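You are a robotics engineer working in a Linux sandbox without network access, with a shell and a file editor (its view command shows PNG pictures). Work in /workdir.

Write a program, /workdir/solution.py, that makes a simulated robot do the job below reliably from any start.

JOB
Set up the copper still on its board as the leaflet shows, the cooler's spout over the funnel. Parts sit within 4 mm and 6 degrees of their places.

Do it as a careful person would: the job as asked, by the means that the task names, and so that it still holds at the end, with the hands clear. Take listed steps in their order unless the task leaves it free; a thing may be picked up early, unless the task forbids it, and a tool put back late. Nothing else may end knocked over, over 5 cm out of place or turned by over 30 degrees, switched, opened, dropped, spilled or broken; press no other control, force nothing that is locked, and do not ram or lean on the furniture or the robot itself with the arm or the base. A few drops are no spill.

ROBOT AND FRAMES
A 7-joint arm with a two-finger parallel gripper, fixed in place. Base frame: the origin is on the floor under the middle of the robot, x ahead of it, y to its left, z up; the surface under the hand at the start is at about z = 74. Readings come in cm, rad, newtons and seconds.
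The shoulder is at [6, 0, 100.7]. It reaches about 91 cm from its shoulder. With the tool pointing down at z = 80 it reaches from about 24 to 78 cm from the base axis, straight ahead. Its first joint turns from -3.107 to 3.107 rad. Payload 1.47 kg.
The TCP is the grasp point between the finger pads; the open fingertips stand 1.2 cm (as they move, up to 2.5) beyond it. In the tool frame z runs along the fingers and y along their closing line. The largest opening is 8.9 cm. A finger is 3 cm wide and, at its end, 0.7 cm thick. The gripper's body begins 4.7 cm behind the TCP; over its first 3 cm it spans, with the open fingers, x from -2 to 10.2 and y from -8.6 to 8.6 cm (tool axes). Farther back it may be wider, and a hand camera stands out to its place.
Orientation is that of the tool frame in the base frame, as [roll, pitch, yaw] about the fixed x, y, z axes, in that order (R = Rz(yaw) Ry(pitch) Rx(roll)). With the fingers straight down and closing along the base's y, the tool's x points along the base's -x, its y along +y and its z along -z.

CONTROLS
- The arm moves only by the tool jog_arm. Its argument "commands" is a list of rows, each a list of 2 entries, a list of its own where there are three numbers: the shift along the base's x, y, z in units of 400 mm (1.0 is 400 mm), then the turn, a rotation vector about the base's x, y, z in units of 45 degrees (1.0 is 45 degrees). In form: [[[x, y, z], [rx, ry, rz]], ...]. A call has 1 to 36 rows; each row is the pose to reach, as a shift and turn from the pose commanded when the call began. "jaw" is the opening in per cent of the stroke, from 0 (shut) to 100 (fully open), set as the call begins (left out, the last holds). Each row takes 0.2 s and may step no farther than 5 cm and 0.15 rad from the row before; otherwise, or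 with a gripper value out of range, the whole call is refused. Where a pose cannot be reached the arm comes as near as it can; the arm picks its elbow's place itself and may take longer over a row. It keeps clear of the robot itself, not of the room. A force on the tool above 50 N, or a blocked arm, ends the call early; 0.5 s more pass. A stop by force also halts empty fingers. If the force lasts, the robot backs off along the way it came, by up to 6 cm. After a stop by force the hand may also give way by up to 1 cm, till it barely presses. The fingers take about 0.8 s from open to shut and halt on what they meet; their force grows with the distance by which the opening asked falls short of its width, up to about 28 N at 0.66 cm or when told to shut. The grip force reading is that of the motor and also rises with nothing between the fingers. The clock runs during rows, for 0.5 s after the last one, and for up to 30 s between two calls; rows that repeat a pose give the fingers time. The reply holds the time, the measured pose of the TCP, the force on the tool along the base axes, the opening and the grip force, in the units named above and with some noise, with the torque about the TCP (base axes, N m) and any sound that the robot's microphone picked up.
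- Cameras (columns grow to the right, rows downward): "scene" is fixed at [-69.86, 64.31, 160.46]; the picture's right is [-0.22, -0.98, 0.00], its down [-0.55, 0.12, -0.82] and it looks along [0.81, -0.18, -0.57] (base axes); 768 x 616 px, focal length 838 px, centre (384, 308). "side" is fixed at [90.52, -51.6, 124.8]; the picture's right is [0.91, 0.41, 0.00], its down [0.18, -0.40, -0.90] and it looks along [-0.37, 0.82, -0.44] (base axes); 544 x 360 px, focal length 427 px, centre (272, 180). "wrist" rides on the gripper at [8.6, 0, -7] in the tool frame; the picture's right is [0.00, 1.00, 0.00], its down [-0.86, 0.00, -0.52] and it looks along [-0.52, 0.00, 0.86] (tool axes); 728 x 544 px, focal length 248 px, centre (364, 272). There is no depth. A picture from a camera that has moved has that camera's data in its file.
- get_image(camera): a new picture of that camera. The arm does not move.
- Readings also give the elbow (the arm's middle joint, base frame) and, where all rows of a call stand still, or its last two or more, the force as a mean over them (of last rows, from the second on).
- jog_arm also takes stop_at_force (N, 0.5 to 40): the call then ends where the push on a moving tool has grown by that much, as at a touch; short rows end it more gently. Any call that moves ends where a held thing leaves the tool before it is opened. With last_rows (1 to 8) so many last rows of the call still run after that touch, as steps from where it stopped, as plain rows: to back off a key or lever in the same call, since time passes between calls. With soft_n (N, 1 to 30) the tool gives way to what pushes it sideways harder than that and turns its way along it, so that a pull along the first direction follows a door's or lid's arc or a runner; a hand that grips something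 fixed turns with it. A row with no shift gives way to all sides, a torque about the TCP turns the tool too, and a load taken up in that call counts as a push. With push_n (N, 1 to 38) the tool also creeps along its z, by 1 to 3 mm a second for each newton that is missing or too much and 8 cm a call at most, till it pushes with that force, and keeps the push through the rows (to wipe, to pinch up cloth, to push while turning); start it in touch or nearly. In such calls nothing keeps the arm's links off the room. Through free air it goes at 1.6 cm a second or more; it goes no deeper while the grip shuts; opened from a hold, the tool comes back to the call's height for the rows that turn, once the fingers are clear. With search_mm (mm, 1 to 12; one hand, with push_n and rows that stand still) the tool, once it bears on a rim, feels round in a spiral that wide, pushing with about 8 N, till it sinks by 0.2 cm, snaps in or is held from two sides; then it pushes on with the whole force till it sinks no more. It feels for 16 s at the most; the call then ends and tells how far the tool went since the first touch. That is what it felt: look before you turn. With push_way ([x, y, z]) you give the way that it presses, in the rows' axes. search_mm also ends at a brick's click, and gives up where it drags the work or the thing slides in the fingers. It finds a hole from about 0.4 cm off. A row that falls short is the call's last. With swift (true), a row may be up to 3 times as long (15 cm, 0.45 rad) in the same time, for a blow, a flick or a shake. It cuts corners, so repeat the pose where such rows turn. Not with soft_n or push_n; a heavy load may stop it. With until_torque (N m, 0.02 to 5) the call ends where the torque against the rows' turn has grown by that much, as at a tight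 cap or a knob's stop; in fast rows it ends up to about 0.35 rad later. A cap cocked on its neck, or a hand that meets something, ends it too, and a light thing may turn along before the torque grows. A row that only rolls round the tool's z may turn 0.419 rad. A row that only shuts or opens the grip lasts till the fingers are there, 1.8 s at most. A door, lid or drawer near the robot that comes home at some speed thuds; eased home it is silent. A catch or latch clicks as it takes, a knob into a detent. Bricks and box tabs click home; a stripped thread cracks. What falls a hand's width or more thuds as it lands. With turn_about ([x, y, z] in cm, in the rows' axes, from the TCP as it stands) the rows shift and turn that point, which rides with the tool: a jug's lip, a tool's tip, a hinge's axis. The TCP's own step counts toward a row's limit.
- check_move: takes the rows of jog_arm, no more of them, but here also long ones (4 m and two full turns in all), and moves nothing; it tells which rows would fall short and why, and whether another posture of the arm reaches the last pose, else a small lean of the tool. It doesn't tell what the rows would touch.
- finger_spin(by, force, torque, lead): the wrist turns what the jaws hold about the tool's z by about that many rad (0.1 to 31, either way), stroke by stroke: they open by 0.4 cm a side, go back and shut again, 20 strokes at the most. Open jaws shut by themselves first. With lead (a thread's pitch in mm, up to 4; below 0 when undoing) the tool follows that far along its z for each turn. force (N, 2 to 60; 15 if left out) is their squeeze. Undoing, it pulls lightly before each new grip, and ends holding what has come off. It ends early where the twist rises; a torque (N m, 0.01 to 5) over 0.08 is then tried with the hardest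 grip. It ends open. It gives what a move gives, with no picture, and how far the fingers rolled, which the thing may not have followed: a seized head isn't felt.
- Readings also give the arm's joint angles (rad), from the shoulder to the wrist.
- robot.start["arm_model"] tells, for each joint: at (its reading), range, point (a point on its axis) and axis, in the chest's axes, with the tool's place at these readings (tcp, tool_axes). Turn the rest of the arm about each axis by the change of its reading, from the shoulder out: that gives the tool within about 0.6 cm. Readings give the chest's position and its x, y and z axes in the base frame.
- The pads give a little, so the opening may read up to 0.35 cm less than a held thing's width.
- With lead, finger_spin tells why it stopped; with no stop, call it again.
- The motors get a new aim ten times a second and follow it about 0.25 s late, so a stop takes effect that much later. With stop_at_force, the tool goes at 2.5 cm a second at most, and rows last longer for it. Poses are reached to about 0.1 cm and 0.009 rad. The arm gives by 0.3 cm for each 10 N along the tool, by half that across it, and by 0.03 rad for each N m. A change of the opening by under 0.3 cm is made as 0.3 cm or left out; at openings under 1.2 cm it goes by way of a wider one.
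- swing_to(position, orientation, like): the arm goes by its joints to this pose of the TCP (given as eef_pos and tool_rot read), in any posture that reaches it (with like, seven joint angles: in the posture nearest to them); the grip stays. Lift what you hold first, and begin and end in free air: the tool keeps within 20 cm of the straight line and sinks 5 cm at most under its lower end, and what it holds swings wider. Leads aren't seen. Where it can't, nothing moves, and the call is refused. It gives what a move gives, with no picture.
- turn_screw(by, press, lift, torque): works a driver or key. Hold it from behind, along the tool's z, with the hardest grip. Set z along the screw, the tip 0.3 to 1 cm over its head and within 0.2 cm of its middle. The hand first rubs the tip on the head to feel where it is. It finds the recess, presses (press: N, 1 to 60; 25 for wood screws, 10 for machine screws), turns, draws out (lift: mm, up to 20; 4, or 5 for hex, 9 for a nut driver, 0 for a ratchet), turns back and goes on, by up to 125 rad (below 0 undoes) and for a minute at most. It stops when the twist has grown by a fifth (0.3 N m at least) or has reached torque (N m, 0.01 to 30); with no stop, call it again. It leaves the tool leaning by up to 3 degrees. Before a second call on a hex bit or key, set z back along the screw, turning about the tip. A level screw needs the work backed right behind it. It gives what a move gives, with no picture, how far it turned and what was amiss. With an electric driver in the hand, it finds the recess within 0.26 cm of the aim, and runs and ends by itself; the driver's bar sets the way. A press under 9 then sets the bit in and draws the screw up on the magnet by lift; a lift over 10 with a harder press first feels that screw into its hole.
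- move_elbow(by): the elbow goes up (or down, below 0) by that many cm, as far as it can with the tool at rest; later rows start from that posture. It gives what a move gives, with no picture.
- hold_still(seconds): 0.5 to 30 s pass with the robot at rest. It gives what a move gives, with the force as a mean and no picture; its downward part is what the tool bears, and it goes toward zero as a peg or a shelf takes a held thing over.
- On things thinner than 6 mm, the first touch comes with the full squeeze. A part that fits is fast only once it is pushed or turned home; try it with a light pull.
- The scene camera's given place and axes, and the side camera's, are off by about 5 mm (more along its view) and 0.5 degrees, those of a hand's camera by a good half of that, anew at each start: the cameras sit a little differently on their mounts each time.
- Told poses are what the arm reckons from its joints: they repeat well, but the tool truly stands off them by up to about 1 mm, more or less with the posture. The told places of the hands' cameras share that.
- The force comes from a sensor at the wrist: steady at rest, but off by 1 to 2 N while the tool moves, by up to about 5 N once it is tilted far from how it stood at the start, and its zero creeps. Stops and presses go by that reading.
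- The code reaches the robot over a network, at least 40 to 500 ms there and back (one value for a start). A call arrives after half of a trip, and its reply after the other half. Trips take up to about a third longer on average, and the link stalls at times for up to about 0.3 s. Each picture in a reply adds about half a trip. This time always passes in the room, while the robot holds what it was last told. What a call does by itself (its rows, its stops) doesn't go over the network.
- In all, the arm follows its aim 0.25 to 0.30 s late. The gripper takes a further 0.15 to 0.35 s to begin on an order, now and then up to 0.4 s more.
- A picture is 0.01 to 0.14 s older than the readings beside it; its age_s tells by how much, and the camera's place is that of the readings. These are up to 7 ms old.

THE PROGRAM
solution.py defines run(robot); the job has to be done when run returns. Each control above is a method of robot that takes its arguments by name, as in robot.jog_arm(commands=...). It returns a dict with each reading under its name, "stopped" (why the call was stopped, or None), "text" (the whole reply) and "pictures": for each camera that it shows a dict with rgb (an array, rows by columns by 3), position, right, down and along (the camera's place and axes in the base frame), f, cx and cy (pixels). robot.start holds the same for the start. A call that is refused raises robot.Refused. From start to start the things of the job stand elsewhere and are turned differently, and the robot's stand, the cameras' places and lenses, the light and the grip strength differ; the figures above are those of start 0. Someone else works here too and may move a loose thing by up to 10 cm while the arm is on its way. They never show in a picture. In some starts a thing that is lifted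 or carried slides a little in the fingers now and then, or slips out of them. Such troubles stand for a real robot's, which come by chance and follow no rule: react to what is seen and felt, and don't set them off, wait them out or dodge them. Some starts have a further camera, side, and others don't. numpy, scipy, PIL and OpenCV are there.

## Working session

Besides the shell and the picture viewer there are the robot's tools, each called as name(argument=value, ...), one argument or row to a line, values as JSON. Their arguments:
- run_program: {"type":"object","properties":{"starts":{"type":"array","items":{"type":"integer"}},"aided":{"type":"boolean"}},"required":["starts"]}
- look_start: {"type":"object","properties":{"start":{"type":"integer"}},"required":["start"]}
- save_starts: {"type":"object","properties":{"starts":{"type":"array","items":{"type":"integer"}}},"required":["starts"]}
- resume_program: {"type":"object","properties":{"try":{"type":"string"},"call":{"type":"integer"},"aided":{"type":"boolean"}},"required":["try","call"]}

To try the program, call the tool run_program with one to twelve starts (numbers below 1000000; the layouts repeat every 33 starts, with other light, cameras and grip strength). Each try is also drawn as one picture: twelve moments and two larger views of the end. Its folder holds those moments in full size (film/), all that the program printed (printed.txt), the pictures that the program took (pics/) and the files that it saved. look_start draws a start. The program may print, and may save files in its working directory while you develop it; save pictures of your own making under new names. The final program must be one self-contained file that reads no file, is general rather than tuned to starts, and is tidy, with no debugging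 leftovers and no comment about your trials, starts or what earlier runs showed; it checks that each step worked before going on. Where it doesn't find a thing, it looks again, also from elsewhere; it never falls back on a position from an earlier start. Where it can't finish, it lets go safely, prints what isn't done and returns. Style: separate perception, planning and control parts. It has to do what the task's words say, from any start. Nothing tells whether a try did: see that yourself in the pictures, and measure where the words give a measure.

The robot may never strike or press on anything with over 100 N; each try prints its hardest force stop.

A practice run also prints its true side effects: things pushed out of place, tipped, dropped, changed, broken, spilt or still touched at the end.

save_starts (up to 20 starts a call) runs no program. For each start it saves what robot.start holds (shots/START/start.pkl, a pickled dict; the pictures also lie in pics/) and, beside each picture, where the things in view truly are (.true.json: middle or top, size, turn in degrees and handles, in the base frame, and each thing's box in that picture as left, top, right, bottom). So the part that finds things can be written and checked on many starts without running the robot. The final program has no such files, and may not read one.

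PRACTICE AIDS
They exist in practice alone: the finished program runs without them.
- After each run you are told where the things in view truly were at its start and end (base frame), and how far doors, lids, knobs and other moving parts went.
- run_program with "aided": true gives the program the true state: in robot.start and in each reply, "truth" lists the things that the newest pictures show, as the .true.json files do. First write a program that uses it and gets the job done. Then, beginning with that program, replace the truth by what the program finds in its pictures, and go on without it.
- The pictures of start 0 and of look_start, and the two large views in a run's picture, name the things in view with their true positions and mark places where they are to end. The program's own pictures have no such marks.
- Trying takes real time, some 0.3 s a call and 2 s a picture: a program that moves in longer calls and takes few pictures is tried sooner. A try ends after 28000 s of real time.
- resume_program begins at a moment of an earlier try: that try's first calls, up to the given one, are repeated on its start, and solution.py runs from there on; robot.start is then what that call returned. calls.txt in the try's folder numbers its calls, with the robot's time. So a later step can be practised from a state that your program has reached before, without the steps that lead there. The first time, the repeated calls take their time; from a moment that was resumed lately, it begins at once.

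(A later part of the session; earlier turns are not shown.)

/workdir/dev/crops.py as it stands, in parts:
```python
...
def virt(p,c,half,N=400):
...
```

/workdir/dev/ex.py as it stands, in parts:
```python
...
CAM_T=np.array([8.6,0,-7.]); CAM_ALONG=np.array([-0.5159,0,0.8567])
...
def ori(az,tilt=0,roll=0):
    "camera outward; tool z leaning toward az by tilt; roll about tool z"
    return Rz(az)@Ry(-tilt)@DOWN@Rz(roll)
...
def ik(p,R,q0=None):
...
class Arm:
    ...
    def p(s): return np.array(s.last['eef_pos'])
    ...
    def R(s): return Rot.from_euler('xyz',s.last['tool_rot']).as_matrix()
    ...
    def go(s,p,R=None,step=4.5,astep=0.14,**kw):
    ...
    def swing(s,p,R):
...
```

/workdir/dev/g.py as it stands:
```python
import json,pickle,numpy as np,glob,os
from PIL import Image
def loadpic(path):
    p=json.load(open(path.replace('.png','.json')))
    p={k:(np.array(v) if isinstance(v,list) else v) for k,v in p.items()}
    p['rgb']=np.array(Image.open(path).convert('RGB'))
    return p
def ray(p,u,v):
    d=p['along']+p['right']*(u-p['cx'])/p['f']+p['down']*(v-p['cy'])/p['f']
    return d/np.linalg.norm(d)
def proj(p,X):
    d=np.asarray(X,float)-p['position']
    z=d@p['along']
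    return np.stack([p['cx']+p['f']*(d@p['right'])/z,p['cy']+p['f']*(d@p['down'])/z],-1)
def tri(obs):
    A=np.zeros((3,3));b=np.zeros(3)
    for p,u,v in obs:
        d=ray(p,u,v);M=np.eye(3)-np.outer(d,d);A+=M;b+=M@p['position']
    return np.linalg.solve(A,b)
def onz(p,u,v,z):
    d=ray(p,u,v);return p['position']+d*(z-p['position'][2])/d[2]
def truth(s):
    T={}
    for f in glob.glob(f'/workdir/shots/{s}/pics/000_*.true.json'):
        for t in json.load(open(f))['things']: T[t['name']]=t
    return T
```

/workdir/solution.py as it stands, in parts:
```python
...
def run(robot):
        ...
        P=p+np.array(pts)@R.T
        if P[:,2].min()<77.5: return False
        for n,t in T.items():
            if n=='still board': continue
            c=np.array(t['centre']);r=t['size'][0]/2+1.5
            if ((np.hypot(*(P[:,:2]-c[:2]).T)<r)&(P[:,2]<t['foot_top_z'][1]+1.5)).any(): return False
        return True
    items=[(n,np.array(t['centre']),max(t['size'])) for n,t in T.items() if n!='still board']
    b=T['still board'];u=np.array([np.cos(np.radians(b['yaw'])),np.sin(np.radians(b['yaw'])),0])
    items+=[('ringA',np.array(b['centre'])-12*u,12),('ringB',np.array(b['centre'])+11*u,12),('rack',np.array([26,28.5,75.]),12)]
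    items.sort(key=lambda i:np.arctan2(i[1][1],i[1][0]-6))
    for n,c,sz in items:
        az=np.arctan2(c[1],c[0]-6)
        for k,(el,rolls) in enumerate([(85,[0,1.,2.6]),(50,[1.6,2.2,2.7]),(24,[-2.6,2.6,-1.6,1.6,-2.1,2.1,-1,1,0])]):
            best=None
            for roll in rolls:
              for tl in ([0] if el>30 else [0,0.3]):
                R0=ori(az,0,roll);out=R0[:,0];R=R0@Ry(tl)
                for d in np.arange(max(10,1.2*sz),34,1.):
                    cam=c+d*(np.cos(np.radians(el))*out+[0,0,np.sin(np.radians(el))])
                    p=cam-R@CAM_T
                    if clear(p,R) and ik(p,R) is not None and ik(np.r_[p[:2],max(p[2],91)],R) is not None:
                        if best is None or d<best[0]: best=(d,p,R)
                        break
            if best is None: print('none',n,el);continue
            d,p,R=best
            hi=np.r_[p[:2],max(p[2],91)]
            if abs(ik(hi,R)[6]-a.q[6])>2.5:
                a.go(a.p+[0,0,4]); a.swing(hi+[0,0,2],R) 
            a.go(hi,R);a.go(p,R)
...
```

View /tmp/a.png

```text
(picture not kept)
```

```bash
cd /workdir; python3 -c "
import pickle,numpy as np
from PIL import Image
L=[pickle.load(open(f'runs/005_start0/{n}.pkl','rb'))['rgb'] for n in ['p016_pipe50','p017_pipe24','p031_ringB50','p046_ringA50']]
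Image.fromarray(np.vstack([np.hstack(L[:2]),np.hstack(L[2:])])).save('/tmp/b.png')"
```

```text
(no output)
```

View /tmp/b.png

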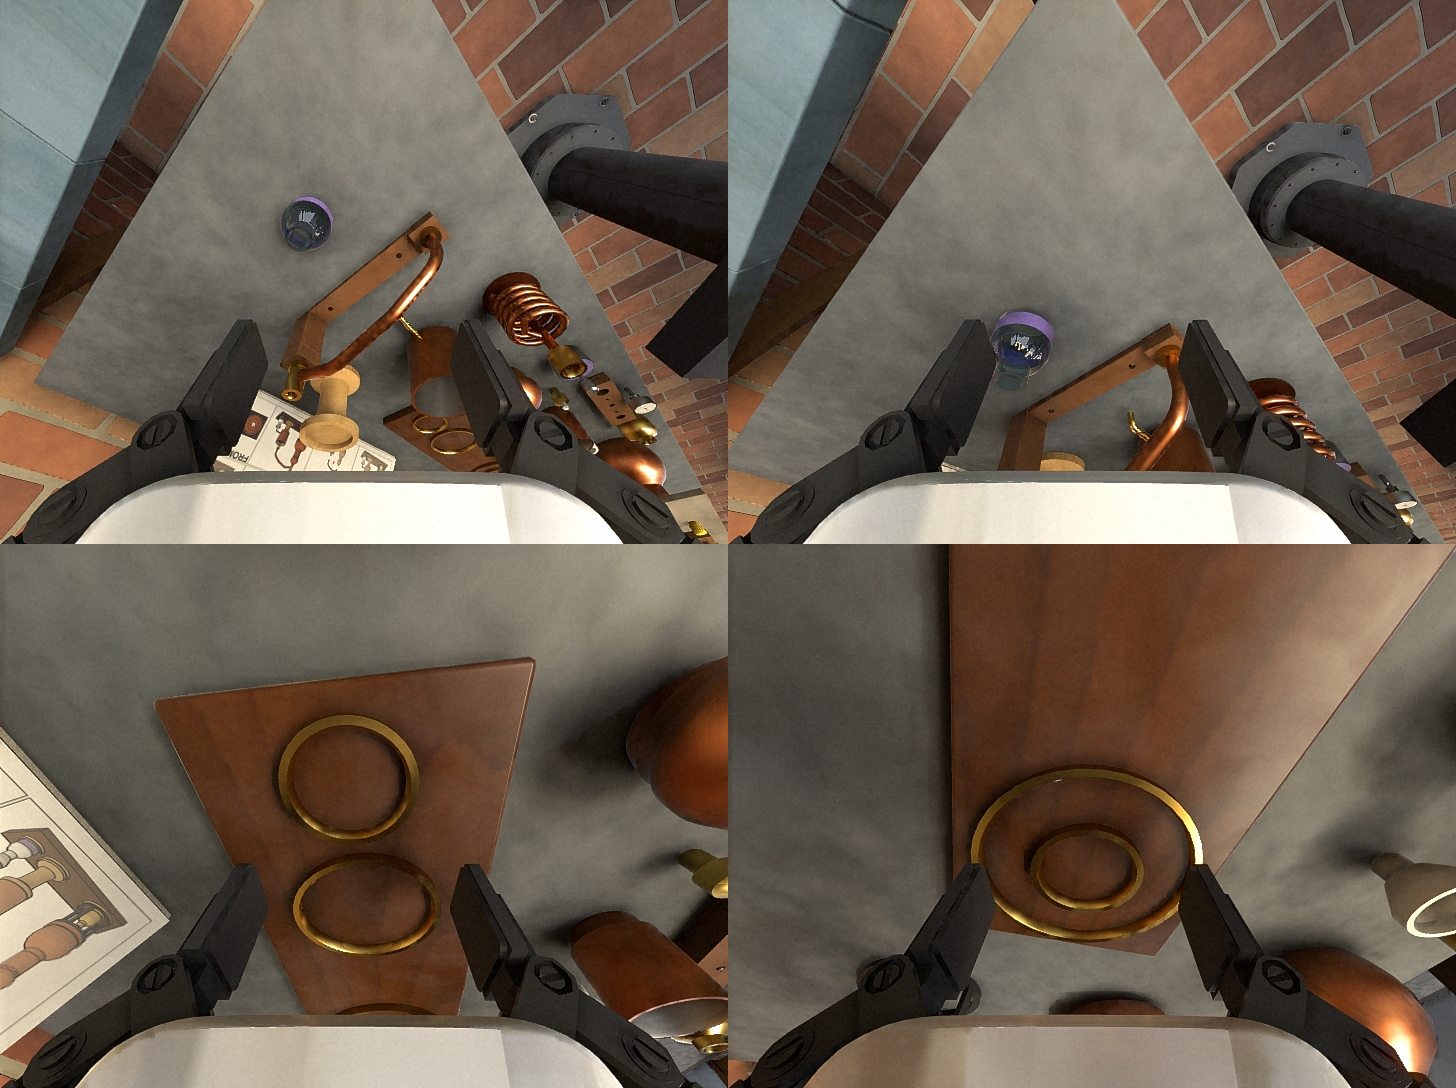

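```bash
cd /workdir
cat > /tmp/ba.py <<'E'
import sys;sys.path.insert(0,'/workdir/dev')
from g import *
import cv2
from scipy.optimize import least_squares
from scipy.spatial.transform import Rotation as Rot
fs=sorted(glob.glob('/workdir/runs/005_start0/p0*.pkl'))[12:]
P=[pickle.load(open(f,'rb')) for f in fs]
mask=np.full((544,728),255,np.uint8);mask[400:,:265]=0;mask[400:,455:]=0;mask[460:]=0;mask[312:,170:272]=0;mask[312:,445:550]=0
sift=cv2.SIFT_create(1500,contrastThreshold=0.02,enable_precise_upscale=True)
K=[sift.detectAndCompute(cv2.cvtColor(p['rgb'],cv2.COLOR_RGB2GRAY),mask) for p in P]
M=[];bf=cv2.BFMatcher()
for i in range(len(P)):
  for j in range(i+1,min(len(P),i+10)):
    for a,b in bf.knnMatch(K[i][1],K[j][1],k=2):
        if a.distance<0.7*b.distance: M.append((i,j,*K[i][0][a.queryIdx].pt,*K[j][0][a.trainIdx].pt))
M=np.array(M);I=M[:,0].astype(int);J=M[:,1].astype(int)
C=np.array([p['position'] for p in P]);R=np.array([np.c_[p['right'],p['down'],p['along']] for p in P])
def res(x,free=True):
    dR=Rot.from_rotvec(x[3:6]).as_matrix();f=247.9+x[6]
    Cc=C+R@x[:3];Rc=R@dR
    def rays(uv,ix):
        n=(uv-[363.5+x[8],271.5+x[9]])/f;n=n*(1+x[7]*(n**2).sum(1))[:,None]
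        d=np.einsum('nij,nj->ni',Rc[ix],np.c_[n,np.ones(len(n))]);return d/np.linalg.norm(d,axis=1)[:,None]
    a=rays(M[:,2:4],I);b=rays(M[:,4:6],J);t=Cc[J]-Cc[I]
    e=(np.cross(a,b)*t).sum(1)
    return 247.9*e/np.sqrt((np.cross(t,a)**2).sum(1)+(np.cross(t,b)**2).sum(1))
print(len(M))
for n in (6,7,8,10):
    x=np.zeros(n)
    for sc in (3,1,0.5):
        r=least_squares(lambda y:res(np.r_[y,np.zeros(10-n)]),x,loss='cauchy',f_scale=sc,x_scale='jac');x=r.x
    print(np.round(x,4),np.median(abs(r.fun)),r.cost)
E
python3 /tmp/ba.py
```

```text
3583
[ 2.835e-01 -7.288e-01  8.891e-01 -8.000e-04 -3.400e-03  9.000e-04] 51.72201180756782 3550.667100274951
[ 0.2807 -0.7133  0.8276 -0.0011 -0.0033  0.0009  0.6355] 51.781994508105356 3550.504233274028
[ 7.38170970e+03  9.16930633e+05 -1.52255404e+06  4.59700000e-01
 -3.56100000e-01  1.26820000e+00  5.12673630e+07 -1.71788813e+10] 0.0009004903968720194 0.0034600510986195123
[ 1.15934960e+03 -9.09023367e+05  1.49405179e+06  4.45300000e-01
  9.15000000e-02 -1.19160000e+00  5.21738788e+07 -2.83100000e+00
 -1.45713518e+07 -6.72915887e+06] 0.0007702908856756165 0.0034650077344598514
```

```bash
cd /workdir; python3 - <<'E'
s=open('/tmp/ba.py').read()
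s=s.replace("print(len(M))","k=abs(res(np.zeros(10)))<7;M=M[k];I=I[k];J=J[k];print(len(M))")
open('/tmp/ba.py','w').write(s)
E
python3 /tmp/ba.py
```

```text
764
[ 2.7570e-01 -8.9900e-01  1.1791e+00 -9.0000e-04 -3.1000e-03  7.0000e-04] 0.4584588393319559 147.62345171287112
[ 2.7550e-01 -8.9290e-01  1.1669e+00 -9.0000e-04 -3.1000e-03  7.0000e-04
  4.3600e-02] 0.4604716000277727 147.6224774541023
[ 2.7520e-01 -8.8680e-01  1.1586e+00 -1.0000e-03 -3.1000e-03  6.0000e-04
  5.7900e-02  4.0000e-04] 0.4631101805976726 147.6126380522977
[ 2.657e-01 -5.900e-01  6.616e-01 -3.700e-03 -4.300e-03  8.000e-04
  7.033e-01  1.000e-03 -5.296e-01  9.076e-01] 0.4610718955068548 147.22599281668232
```

```bash
cd /workdir; cat > dev/cal0.py <<'E'
import sys;sys.path.insert(0,'/workdir/dev')
from g import *
import cv2
from scipy.optimize import least_squares
from scipy.spatial.transform import Rotation as Rot
T=truth(0);T['cooling coil']['centre']=[50.3,5.9,79.8]
def load(pat): return [pickle.load(open(f,'rb')) for f in sorted(glob.glob(f'/workdir/runs/005_start0/p0*{pat}*.pkl'))]
MASK=np.full((544,728),255,np.uint8);MASK[400:,:265]=0;MASK[400:,455:]=0;MASK[466:]=0;MASK[312:,170:272]=0;MASK[312:,445:550]=0
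def corr(p,x):
    q=dict(p);R=np.c_[p['right'],p['down'],p['along']]
    q['position']=p['position']+R@x[:3];R=R@Rot.from_rotvec(x[3:6]).as_matrix()
    q['right'],q['down'],q['along']=R.T;q['cx']=p['cx']-.5;q['cy']=p['cy']-.5
    return q
def samp(im,uv):
    uv=uv.astype(np.float32);return cv2.remap(im,uv[...,0],uv[...,1],cv2.INTER_LINEAR)
def circ(c,r,z,n=90):
    a=np.linspace(0,2*np.pi,n,endpoint=False)
    return np.c_[c[0]+r*np.cos(a),c[1]+r*np.sin(a),np.full(n,74+z)],np.c_[-np.sin(a),np.cos(a),0*a]
def match(p,P,Tn,L):
    if 'im' not in p: p['im']=cv2.GaussianBlur(p['rgb'].astype(np.float32),(0,0),0.7)
    uv=proj(p,P);t=proj(p,P+0.01*Tn)-uv;t/=np.linalg.norm(t,axis=1)[:,None];n=t[:,::-1]*[1,-1]
    s=np.arange(-L,L+.01,0.25);X=uv[:,None]+s[None,:,None]*n[:,None]
    g=np.linalg.norm(samp(p['im'],X+.5*n[:,None])-samp(p['im'],X-.5*n[:,None]),axis=-1)
    pk=np.zeros_like(g,bool);pk[:,1:-1]=(g[:,1:-1]>=g[:,2:])&(g[:,1:-1]>g[:,:-2])
    sc=np.minimum(g,12)*pk*np.exp(-.5*(s/L*1.5)**2);k=sc.argmax(1);i=np.arange(len(k))
    ok=(sc[i,k]>3)&(samp(MASK,uv[None])[0]>250)
    return ok,X[i,k],n
C={'column':[(2.9,5.8)],'funnel':[(2.2,3.8)],'dish':[(5.8,2.0)],'pedestal':[(4,9.2)],'bucket':[(4.6,8.6)]}
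if __name__=='__main__':
    cen={n:np.array([t for k,t in T.items() if k.endswith(n)][0]['centre'][:2]) for n in C}
    cen['bucket']=cen['bucket']-2.3*np.array([np.cos(np.radians(-48)),np.sin(np.radians(-48))])
    ALL=load('')[12:]
    for p in ALL: p['im']=cv2.GaussianBlur(p['rgb'].astype(np.float32),(0,0),0.7)
    x=np.r_[0.275,0,0,-9e-4,-3.1e-3,7e-4,np.concatenate(list(cen.values()))]
    for L in (5,4,3,3,2,2,1.5,1.5):
        obs=[]
        for i,n in enumerate(C):
            for p in ALL:
                q=corr(p,x);P,Tn=circ(x[6+2*i:8+2*i],*C[n][0])
                d=P.mean(0)-q['position']
                if np.linalg.norm(d)>30 or d@q['along']<5 or -d[2]/np.linalg.norm(d)<0.5: continue
                ok,X,nn=match(q,P,Tn,L)
                if ok.sum()>40: obs.append((i,n,p,ok,X,nn))
        def res(x): return np.concatenate([((proj(corr(p,x),circ(x[6+2*i:8+2*i],*C[n][0])[0])-X)*nn).sum(1)[ok] for i,n,p,ok,X,nn in obs])
        r=least_squares(res,x,loss='cauchy',f_scale=L/3,x_scale='jac');x=r.x
        print(len(obs),np.round(x[:6],4),np.median(abs(r.fun)))
    print(np.round(x[6:].reshape(-1,2)-list(cen.values()),2))
    np.save('/workdir/dev/cal0.npy',x[:6])
E
python3 dev/cal0.py
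```

```text
24 [ 0.2432  0.0246 -0.0591 -0.0009 -0.0031 -0.0003] 0.9743190200097469
24 [ 0.2147  0.0392 -0.0886  0.0005 -0.0012 -0.001 ] 0.7524491426306841
24 [ 2.193e-01  2.060e-02 -1.229e-01  1.300e-03 -1.200e-03 -1.000e-04] 0.5550914655416634
24 [ 2.560e-01 -3.770e-02 -1.639e-01  1.000e-04 -2.300e-03  2.000e-04] 0.36936231135906905
24 [ 0.2726 -0.0784 -0.1814 -0.0015 -0.0029  0.0005] 0.3089698372698659
24 [ 0.2791 -0.0988 -0.1847 -0.0028 -0.0031  0.001 ] 0.3108038573036084
24 [ 0.2811 -0.104  -0.1853 -0.003  -0.0032  0.0011] 0.27091157731234167
24 [ 0.2809 -0.1038 -0.1854 -0.003  -0.0031  0.0011] 0.2592187401094339
[[ 0.05 -0.17]
 [ 0.04 -0.15]
 [ 0.   -0.16]
 [ 0.08 -0.2 ]
 [ 0.02 -0.1 ]]
```

```bash
cd /workdir; cat > dev/smap.py <<'E'
from cal0 import *
from crops import virt,gamma
from scipy.optimize import minimize
from PIL import ImageDraw
x=np.load('/workdir/dev/cal0.npy')
ALL=[corr(p,x) for p in load('') if p['rgb'].shape[0]==544]
for p in ALL:
    im=cv2.GaussianBlur(p['rgb'].astype(np.float32),(0,0),0.6)
    gx=cv2.Sobel(im,-1,1,0,ksize=1)/2;gy=cv2.Sobel(im,-1,0,1,ksize=1)/2
    p['J']=np.dstack([(gx*gx).sum(2),(gx*gy).sum(2),(gy*gy).sum(2)])*(MASK>0)[...,None]
def smap(p,c,rs,zs,n=48):
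    a=np.linspace(0,2*np.pi,n,endpoint=False)
    r,z=np.meshgrid(rs,zs);r=r.ravel()[:,None];z=z.ravel()[:,None]
    P=np.stack([c[0]+r*np.cos(a),c[1]+r*np.sin(a),74+z+0*a],-1)
    uv=proj(p,P);t=proj(p,P+0.01*np.c_[-np.sin(a),np.cos(a),0*a])-uv;t/=np.linalg.norm(t,axis=-1,keepdims=True)
    J=samp(p['J'],uv);nx,ny=t[...,1],-t[...,0]
    gn=np.sqrt(np.maximum(0,J[...,0]*nx*nx+2*J[...,1]*nx*ny+J[...,2]*ny*ny));gt=np.sqrt(np.maximum(0,J[...,0]*ny*ny-2*J[...,1]*nx*ny+J[...,2]*nx*nx))
    return np.sqrt(np.clip(gn-2.5*gt,0,None)).mean(1).reshape(len(zs),len(rs))
def centre(n):
    t=[t for k,t in T.items() if k.endswith(n)][0];c=np.array(t['centre'],float)
    if n=='bucket': c[:2]-=2.3*np.array([np.cos(np.radians(-48)),np.sin(np.radians(-48))])
    return c+[0.04,-0.16,0],t['size']
def views(c,k=4):
    L=[]
    for p in ALL[3:]:
        uv=proj(p,c);d=c-p['position']
        if d@p['along']>3 and 30<uv[0]<700 and 15<uv[1]<450 and MASK[int(uv[1]),int(uv[0])]: L.append((np.linalg.norm(d),p))
    L.sort(key=lambda a:a[0]);return [p for d,p in L[:k]]
if __name__=='__main__':
    out=[];CEN={}
    for n in 'burner holder basket helmet flask funnel thermometer column pot dish stand pedestal bucket coil'.split():
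        c,sz=centre(n);V=views(c,5)
        rs=np.arange(0.2,sz[1]/2+0.3,0.05);zs=np.arange(-0.2,sz[2]+0.3,0.1)
        f=lambda d:-sum((smap(p,c[:2]+d,rs,zs[::2],24)**4).sum()**.5 for p in V[:3])
        d=minimize(f,[0,0],method='Nelder-Mead',options=dict(initial_simplex=[[0,0],[.06,0],[0,.06]],xatol=.005,fatol=1e9)).x
        c[:2]+=d;CEN[n]=c
        rs=np.arange(0.2,sz[1]/2+0.3,0.025);zs=np.arange(-0.2,sz[2]+0.3,0.05)
        S=sum(smap(p,c,rs,zs) for p in V)/len(V)
        from scipy.ndimage import maximum_filter
        pk=np.argwhere((S==maximum_filter(S,size=(7,5))));pk=sorted(pk,key=lambda k:-S[tuple(k)])[:7]
        print(n,np.round(d,2),[round(float(np.linalg.norm(p['position']-c))) for p in V],' '.join('(%.2f,%.2f:%.1f)'%(rs[j],zs[i],S[i,j]) for i,j in pk))
    pickle.dump(CEN,open('/workdir/dev/cen0.pkl','wb'))
E
cd dev; python3 smap.py
```

```text
burner [-0.06  0.03] [11, 13, 17, 17, 17] (0.90,4.20:4.0) (1.20,4.20:3.9) (2.25,3.05:2.2) (1.02,4.35:2.2) (2.45,2.75:1.9) (2.37,2.85:1.9) (1.20,3.65:1.8)
holder [-0.08  0.07] [11, 12, 14, 14, 14] (0.32,3.50:3.7) (0.45,3.30:3.7) (1.10,2.40:3.4) (0.40,2.60:2.1) (0.20,3.00:1.2) (0.72,3.00:1.1) (1.10,1.40:1.0)
basket [-0.01  0.01] [9, 10, 10, 11, 12] (0.50,6.00:4.9) (2.45,2.65:3.9) (2.35,2.65:3.5) (0.70,5.80:3.2) (0.67,4.55:1.6) (0.32,5.40:1.3) (0.45,5.50:1.2)
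helmet [0.   0.04] [10, 10, 11, 11, 17] (0.90,7.40:3.3) (1.15,7.40:2.8) (1.15,5.90:2.0) (3.37,4.10:1.6) (3.60,3.25:1.4) (0.72,7.20:1.4) (0.72,5.45:1.2)
flask [-0.11  0.12] [19, 22, 23, 23, 24] (2.52,2.20:2.9) (2.55,0.80:2.2) (2.67,0.50:1.4) (2.22,0.10:1.4) (2.22,0.50:1.3) (2.60,1.60:1.3) (2.35,2.75:1.2)
funnel [-0.01 -0.01] [11, 13, 14, 14, 16] (2.20,3.85:6.3) (1.87,3.85:4.7) (2.27,3.50:3.2) (0.45,1.55:3.1) (1.95,3.45:2.2) (2.15,2.90:2.0) (0.38,0.50:1.6)
thermometer [-0.02  0.  ] [11, 11, 12, 14, 14] (1.42,3.55:5.8) (1.60,3.50:3.3) (0.20,3.55:3.1) (1.65,2.55:1.5) (1.50,2.25:1.4) (0.28,0.05:0.8) (1.00,3.05:0.7)
column [ 0.02 -0.  ] [10, 10, 10, 11, 12] (2.90,5.80:3.7) (2.65,5.85:3.7) (1.97,1.65:2.4) (1.97,0.05:1.9) (2.55,1.65:1.1) (1.65,2.15:0.9) (1.42,2.60:0.8)Traceback (most recent call last):
  File "/workdir/dev/smap.py", line 38, in <module>
    S=sum(smap(p,c,rs,zs) for p in V)/len(V)
      ~~~^^^^^^^^^^^^^^^^^^^^^^^^^^^^
  File "/workdir/dev/smap.py", line 38, in <genexpr>
    S=sum(smap(p,c,rs,zs) for p in V)/len(V)
          ~~~~^^^^^^^^^^^
  File "/workdir/dev/smap.py", line 16, in smap
    J=samp(p['J'],uv);nx,ny=t[...,1],-t[...,0]
  File "/workdir/dev/cal0.py", line 15, in samp
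    uv=uv.astype(np.float32);return cv2.remap(im,uv[...,0],uv[...,1],cv2.INTER_LINEAR)
                                    ~~~~~~~~~^^^^^^^^^^^^^^^^^^^^^^^^^^^^^^^^^^^^^^^^^
cv2.error: OpenCV(4.12.0) /io/opencv/modules/imgproc/src/imgwarp.cpp:1713: error: (-215:Assertion failed) dst.cols < SHRT_MAX && dst.rows < SHRT_MAX && src.cols < SHRT_MAX && src.rows < SHRT_MAX in function 'remap'
```

```bash
cd /workdir/dev; python3 - <<'E'
s=open('smap.py').read()
s=s.replace("S=sum(smap(p,c,rs,zs) for p in V)/len(V)","S=np.vstack([sum(smap(p,c,rs,zz) for p in V)/len(V) for zz in np.array_split(zs,4)])").replace("[:7]","[:10]")
s=s.replace("'burner holder basket helmet flask funnel thermometer column pot dish stand pedestal bucket coil'.split():","'burner holder basket helmet flask funnel thermometer column pot dish stand pedestal bucket coil'.split():")
s+='''
    b=T['still board'];u=np.array([np.cos(np.radians(b['yaw'])),np.sin(np.radians(b['yaw'])),0])
    for off in (-12,7.5,16):
        c=np.array(b['centre'])+off*u+[0.04,-0.16,0];V=views(c,5)
        rs=np.arange(2.2,6.8,0.05);zs=np.arange(1.3,2.4,0.1)
        best=max(np.arange(-1.6,1.6,0.1),key=lambda t:sum((smap(p,c+t*u,rs,zs,24)**4).sum()**.5 for p in V[:3]))
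        c+=best*u
        f=lambda d:-sum((smap(p,c[:2]+d,rs,zs,24)**4).sum()**.5 for p in V[:3])
        d=minimize(f,[0,0],method='Nelder-Mead',options=dict(initial_simplex=[[0,0],[.06,0],[0,.06]],xatol=.005,fatol=1e9)).x
        c[:2]+=d;rs=np.arange(2.2,6.8,0.025);zs=np.arange(1.1,2.5,0.05)
        S=sum(smap(p,c,rs,zs) for p in V)/len(V)
        pk=np.argwhere((S==maximum_filter(S,size=(5,5))));pk=sorted(pk,key=lambda k:-S[tuple(k)])[:8]
        print('ring',off+best+d@u[:2],d,' '.join('(%.2f,%.2f:%.1f)'%(rs[j],zs[i],S[i,j]) for i,j in pk))
'''
open('smap.py','w').write(s)
E
python3 smap.py | tail -9
```

```text
pot [0.01 0.03] [14, 19, 20, 23] (2.65,8.40:2.7) (2.90,8.40:2.4) (5.45,4.75:1.7) (5.60,4.40:1.6) (3.05,7.35:1.2) (2.87,7.10:1.2) (2.55,6.95:1.0) (5.77,3.25:1.0) (2.65,6.80:1.0) (3.17,7.70:1.0)
dish [-0.04 -0.01] [11, 13, 14, 15, 27] (5.80,2.00:4.6) (5.37,1.95:3.2) (4.70,1.00:3.2) (5.80,0.95:1.4) (5.07,-0.05:1.3) (5.97,0.55:1.0) (6.05,0.50:1.0) (5.27,0.45:0.9) (4.22,1.40:0.8) (5.95,-0.00:0.8)
stand [-0.05 -0.11] [24] (5.57,0.15:2.6) (5.25,-0.20:2.3) (5.80,0.40:2.2) (5.57,0.60:2.0) (4.47,0.25:2.0) (4.82,0.60:1.8) (5.12,0.85:1.7) (4.85,-0.00:1.6) (0.55,2.70:1.3) (2.57,1.25:1.3)
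pedestal [-0.03  0.03] [11, 18, 19, 22, 34] (4.00,1.00:3.4) (3.97,9.15:2.6) (3.22,9.15:2.1) (4.07,0.20:1.7) (2.40,1.80:1.5) (3.07,8.95:1.4) (3.92,8.00:1.2) (2.92,8.75:1.2) (2.75,8.50:1.2) (3.12,8.45:0.9)
bucket [-0.1   0.12] [17, 18, 20, 21, 21] (4.32,8.40:1.4) (4.57,8.55:1.3) (4.42,8.70:1.1) (4.70,8.30:1.1) (3.97,0.65:0.7) (4.80,7.55:0.7) (0.25,6.10:0.7) (3.77,-0.10:0.6) (3.75,0.30:0.6) (3.97,8.20:0.5)
coil [-0.12  0.03] [14, 16, 21, 22, 33] (2.67,6.15:2.8) (2.75,6.35:2.8) (2.62,6.45:2.7) (2.60,5.80:2.6) (3.02,6.10:2.5) (2.50,6.00:2.4) (3.55,0.25:2.3) (2.40,5.40:2.2) (2.30,5.20:2.1) (2.57,5.20:2.0)
ring -12.525093035871507 [-0.0950267  -0.05179642] (5.82,2.20:3.1) (3.10,2.20:3.1) (2.75,2.20:3.0) (6.20,2.20:3.0) (2.75,2.00:2.4) (6.12,1.55:2.2) (2.55,1.90:2.1) (3.17,1.70:2.0)
ring 6.960375690776154 [ 0.02350433 -0.06008011] (4.57,2.20:3.9) (4.20,2.20:3.9) (4.22,1.95:2.7) (4.60,1.60:2.3) (4.65,1.90:2.0) (3.95,2.40:1.7) (3.87,2.45:1.7) (3.67,1.65:1.2)
ring 15.648477622010413 [-0.03957275  0.03369873] (2.75,2.20:3.4) (3.12,2.15:3.0) (3.07,1.60:2.0) (2.60,2.00:1.9) (2.62,1.50:1.6) (2.62,1.15:1.3) (3.42,1.35:1.2) (2.35,1.95:1.0)
```

```bash
cd /workdir; cat > solution.py <<'E'
import sys,os,time
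sys.path.insert(0,'/workdir/dev')
from ex import *
def run(robot):
    a=Arm(robot)
    T={t['name']:t for t in robot.start['truth']}
    a.go(a.p+[0,0,6])
    a.swing([52,0,103],ori(0))
    def clear(p,R):
        pts=[[x,y,z] for x in(-1.6,1.6) for y in (-5.4,5.4) for z in (1.4,-2)]+[[x,y,-4] for x in(-2.6,2.6) for y in (-8.6,-4,0,4,8.6)]+[[x,y,z] for x in(6,10.5) for y in (-1.5,1.5) for z in (-6,-9)]+[[x,y,z] for x in (-6,6) for y in (-6,6) for z in (-15,-25)]
        P=p+np.array(pts)@R.T
        if P[:,2].min()<77.5: return False
        for n,t in T.items():
            if n=='still board': continue
            c=np.array(t['centre']);r=t['size'][0]/2+1.5
            if ((np.hypot(*(P[:,:2]-c[:2]).T)<r)&(P[:,2]<t['foot_top_z'][1]+1.5)).any(): return False
        return True
    for n,els in [('iron stand',(75,45,25)),('clay heat dish',(15,)),('still pot',(15,)),('dial thermometer',(18,)),('enamel funnel',(18,)),('herb column',(15,)),('onion helmet',(15,)),('collecting flask',(18,)),('cooling coil',(70,20)),('cooler bucket',(15,)),('cooler pedestal',(15,)),('swan neck pipe',(75,45,25))]:
        t=T[n];c=np.array(t['centre']);sz=max(t['size'])
        for el in els:
            best=None
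            for phi in np.radians(np.arange(0,360,20)):
                out=np.array([np.cos(phi),np.sin(phi),0])
                if 'pipe' in n and abs(out[:2]@[np.cos(np.radians(t['yaw'])),np.sin(np.radians(t['yaw']))])>0.5: continue
                R=ori(phi,-np.radians(max(0,45-el)))
                for d in np.arange(max(13,1.1*sz),30,1.5):
                    cam=c+d*(np.cos(np.radians(el))*out+[0,0,np.sin(np.radians(el))])
                    blocked=0
                    for m,u in T.items():
                        if m in(n,'still board'): continue
                        for f in np.linspace(0.1,0.9,12):
                            x=c-[0,0,t['size'][2]/2];x=x+(cam-x)*f
                            if np.hypot(*(x-u['centre'])[:2])<u['size'][1]/2+sz*0.2 and x[2]<u['foot_top_z'][1]: blocked=1
                    p=cam-R@CAM_T
                    if not blocked and clear(p,R):
                        q=ik(p,R)
                        if q is not None and q[5]>0.25 and abs(q[6])<2.9 and q[3]<2.9 and ik(np.r_[p[:2],max(p[2],93)],R) is not None:
                            if best is None or d<best[0]: best=(d,p,R)
                            break
            if best is None: print('none',n,el);continue
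            d,p,R=best
            hi=np.r_[p[:2],max(p[2],93)]
            if a.swing(hi+[0,0,3],R) is None and a.swing(hi,R) is None: continue
            a.go(p,R)
            pic=a.pic(tag=n.split()[-1]+str(el));print(n,el,d)
            for t2 in pic['truth']: T[t2['name']]=t2
            a.go(hi+[0,0,3],R)
E
```

```text
(no output)
```

run_program(
  starts=[8],
  aided=true,
)

```text
start 8: the program ran to its end; ended at 119 s after 70 calls; force stops 0; side effects: none; picture: runs/006_start8/film.png
truly, at the start (base frame, cm): still board middle [61.5, 6.0, 75.1], turned -90.0 degrees; spirit burner middle [51.2, 30.4, 76.1], turned 176.0 degrees; wick holder middle [53.7, 43.1, 75.7], turned -136.0 degrees; iron stand middle [65.0, 36.2, 77.9], turned -105.0 degrees; clay heat dish middle [61.8, 54.6, 75.0], turned 128.0 degrees; still pot middle [40.4, 34.3, 78.2], turned -82.0 degrees; herb column middle [44.4, 11.9, 76.9], turned -92.0 degrees; lavender basket middle [47.9, 3.4, 77.0], turned -66.0 degrees; onion helmet middle [47.1, -9.2, 77.7], turned 82.0 degrees; collecting flask middle [36.9, -7.9, 76.8], turned 176.0 degrees; enamel funnel middle [37.7, 6.0, 76.3], turned -90.0 degrees; cooler pedestal middle [55.1, -43.3, 78.6], turned 99.0 degrees; cooler bucket middle [70.5, -25.0, 78.3], turned 9.0 degrees; cooling coil middle [50.4, -23.2, 79.8], turned 114.0 degrees; swan neck pipe middle [52.2, -36.0, 80.1], turned 180.0 degrees; dial thermometer middle [37.7, 11.0, 76.1], turned -90.0 degrees
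truly, at the end (base frame, cm): still board middle [61.5, 6.0, 75.1], turned -90.0 degrees; spirit burner middle [51.2, 30.4, 76.1], turned 176.0 degrees; wick holder middle [53.7, 43.1, 75.7], turned -136.0 degrees; iron stand middle [65.0, 36.2, 77.9], turned -105.0 degrees; clay heat dish middle [61.8, 54.6, 75.0], turned 128.0 degrees; still pot middle [40.4, 34.3, 78.2], turned -82.0 degrees; herb column middle [44.4, 11.9, 76.9], turned -92.0 degrees; lavender basket middle [47.9, 3.4, 77.0], turned -66.0 degrees; onion helmet middle [47.1, -9.2, 77.7], turned 82.0 degrees; collecting flask middle [36.9, -7.9, 76.8], turned 176.0 degrees; enamel funnel middle [37.7, 6.0, 76.3], turned -90.0 degrees; cooler pedestal middle [55.1, -43.3, 78.6], turned 99.0 degrees; cooler bucket middle [70.5, -25.0, 78.3], turned 9.0 degrees; cooling coil middle [50.4, -23.2, 79.8], turned 114.0 degrees; swan neck pipe middle [52.2, -36.0, 80.1], turned 180.0 degrees; dial thermometer middle [37.7, 11.0, 76.1], turned -90.0 degrees
04 -0.08]
iron stand 45 20.5
go [62.1 41.3 96. ] err 0.3 None [ 0.625  1.068  0.052  0.431 -0.047  1.641 -1.449]
swing [ 0.76  0.72  0.    1.07 -0.36  1.32 -1.6 ] [ 0.754  0.717  0.01   1.086 -0.368  1.312 -1.592] [ 0.03 -0.01 -0.07]
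iron stand 25 19.0
no ik [49.39574995 59.1147778  96.        ]
swing [ 1.1   1.1   0.    0.55 -0.52  1.44 -1.64] [ 1.086  1.091  0.031  0.565 -0.548  1.436 -1.627] [ 0.07 -0.13  0.13]
clay heat dish 15 25.0
go [49.4 59.1 96. ] err 0.97 None [ 1.101  1.168  0.009  0.377 -0.529  1.531 -1.684]
no ik [46.07238462 39.05969584 96.        ]
swing [0.76 0.95 0.   0.71 0.03 2.01 0.07] [ 0.78   0.955 -0.056  0.696  0.068  2.012  0.045] [0.03 0.04 0.15]
still pot 15 19.0
swing [ 0.85 -0.37  0.    2.46 -0.47  1.25 -1.05] [ 0.841 -0.374  0.     2.461 -0.469  1.25  -1.059] [ 0.05 -0.01  0.  ]
dial thermometer 18 19.0
swing [-0.31 -0.31  0.    2.4   0.43  1.32  0.92] [-0.302 -0.311 -0.01   2.395  0.424  1.314  0.922] [ 0.   -0.03  0.04]
enamel funnel 18 19.0
swing [ 0.32  0.43  0.    1.47 -0.02  1.76 -0.03] [ 0.307  0.433  0.01   1.473 -0.021  1.759 -0.035] [ 0.   -0.01 -0.03]
herb column 15 17.5
swing [-0.16  0.38  0.    1.54 -0.08  1.73 -0.15] [-0.152  0.382 -0.005  1.548 -0.08   1.73  -0.148] [-0.08  0.11  0.02]
onion helmet 15 14.5
swing [ 0.26 -0.6   0.    2.64 -0.51  1.19 -1.27] [ 2.580e-01 -5.950e-01 -2.000e-03  2.646e+00 -5.100e-01  1.182e+00
 -1.272e+00] [-0.   -0.01 -0.08]
collecting flask 18 17.5
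swing [-0.4   0.12  0.    1.92  0.    1.11  1.7 ] [-0.4    0.127  0.002  1.909  0.     1.11   1.695] [ 0.04 -0.02 -0.06]
cooling coil 70 13.0
swing [-0.22  0.21  0.    1.82 -0.43  1.28 -1.1 ] [-0.208  0.211 -0.01   1.827 -0.435  1.269 -1.1  ] [ 0.02 -0.02 -0.08]
cooling coil 20 16.0
swing [-0.05  0.87  0.    0.85 -0.52  1.5  -1.39] [-0.063  0.874  0.017  0.843 -0.536  1.506 -1.389] [0.05 0.   0.09]
cooler bucket 15 21.179999999999993
swing [-1.11  0.76  0.    1.03  0.51  1.5   1.26] [-1.082  0.761 -0.044  1.03   0.538  1.503  1.25 ] [ 0.    0.04 -0.14]
cooler pedestal 15 25.0
swing [-0.7   0.43  0.    1.39 -0.    1.32 -2.09] [-0.716  0.433  0.024  1.395 -0.009  1.314 -2.087] [ 0.03 -0.02  0.02]
swan neck pipe 75 23.980000000000004
swing [-0.52  0.38  0.    1.57  0.    1.2  -1.57] [-0.539  0.379  0.026  1.566 -0.01   1.197 -1.559] [0.02 0.03 0.03]
swan neck pipe 45 23.980000000000004
swing [-0.27  0.46  0.    1.46 -0.35  1.33 -1.21] [-0.274  0.463  0.002  1.457 -0.344  1.328 -1.22 ] [-0.02 -0.07  0.04]
swan neck pipe 25 28.480000000000004
```

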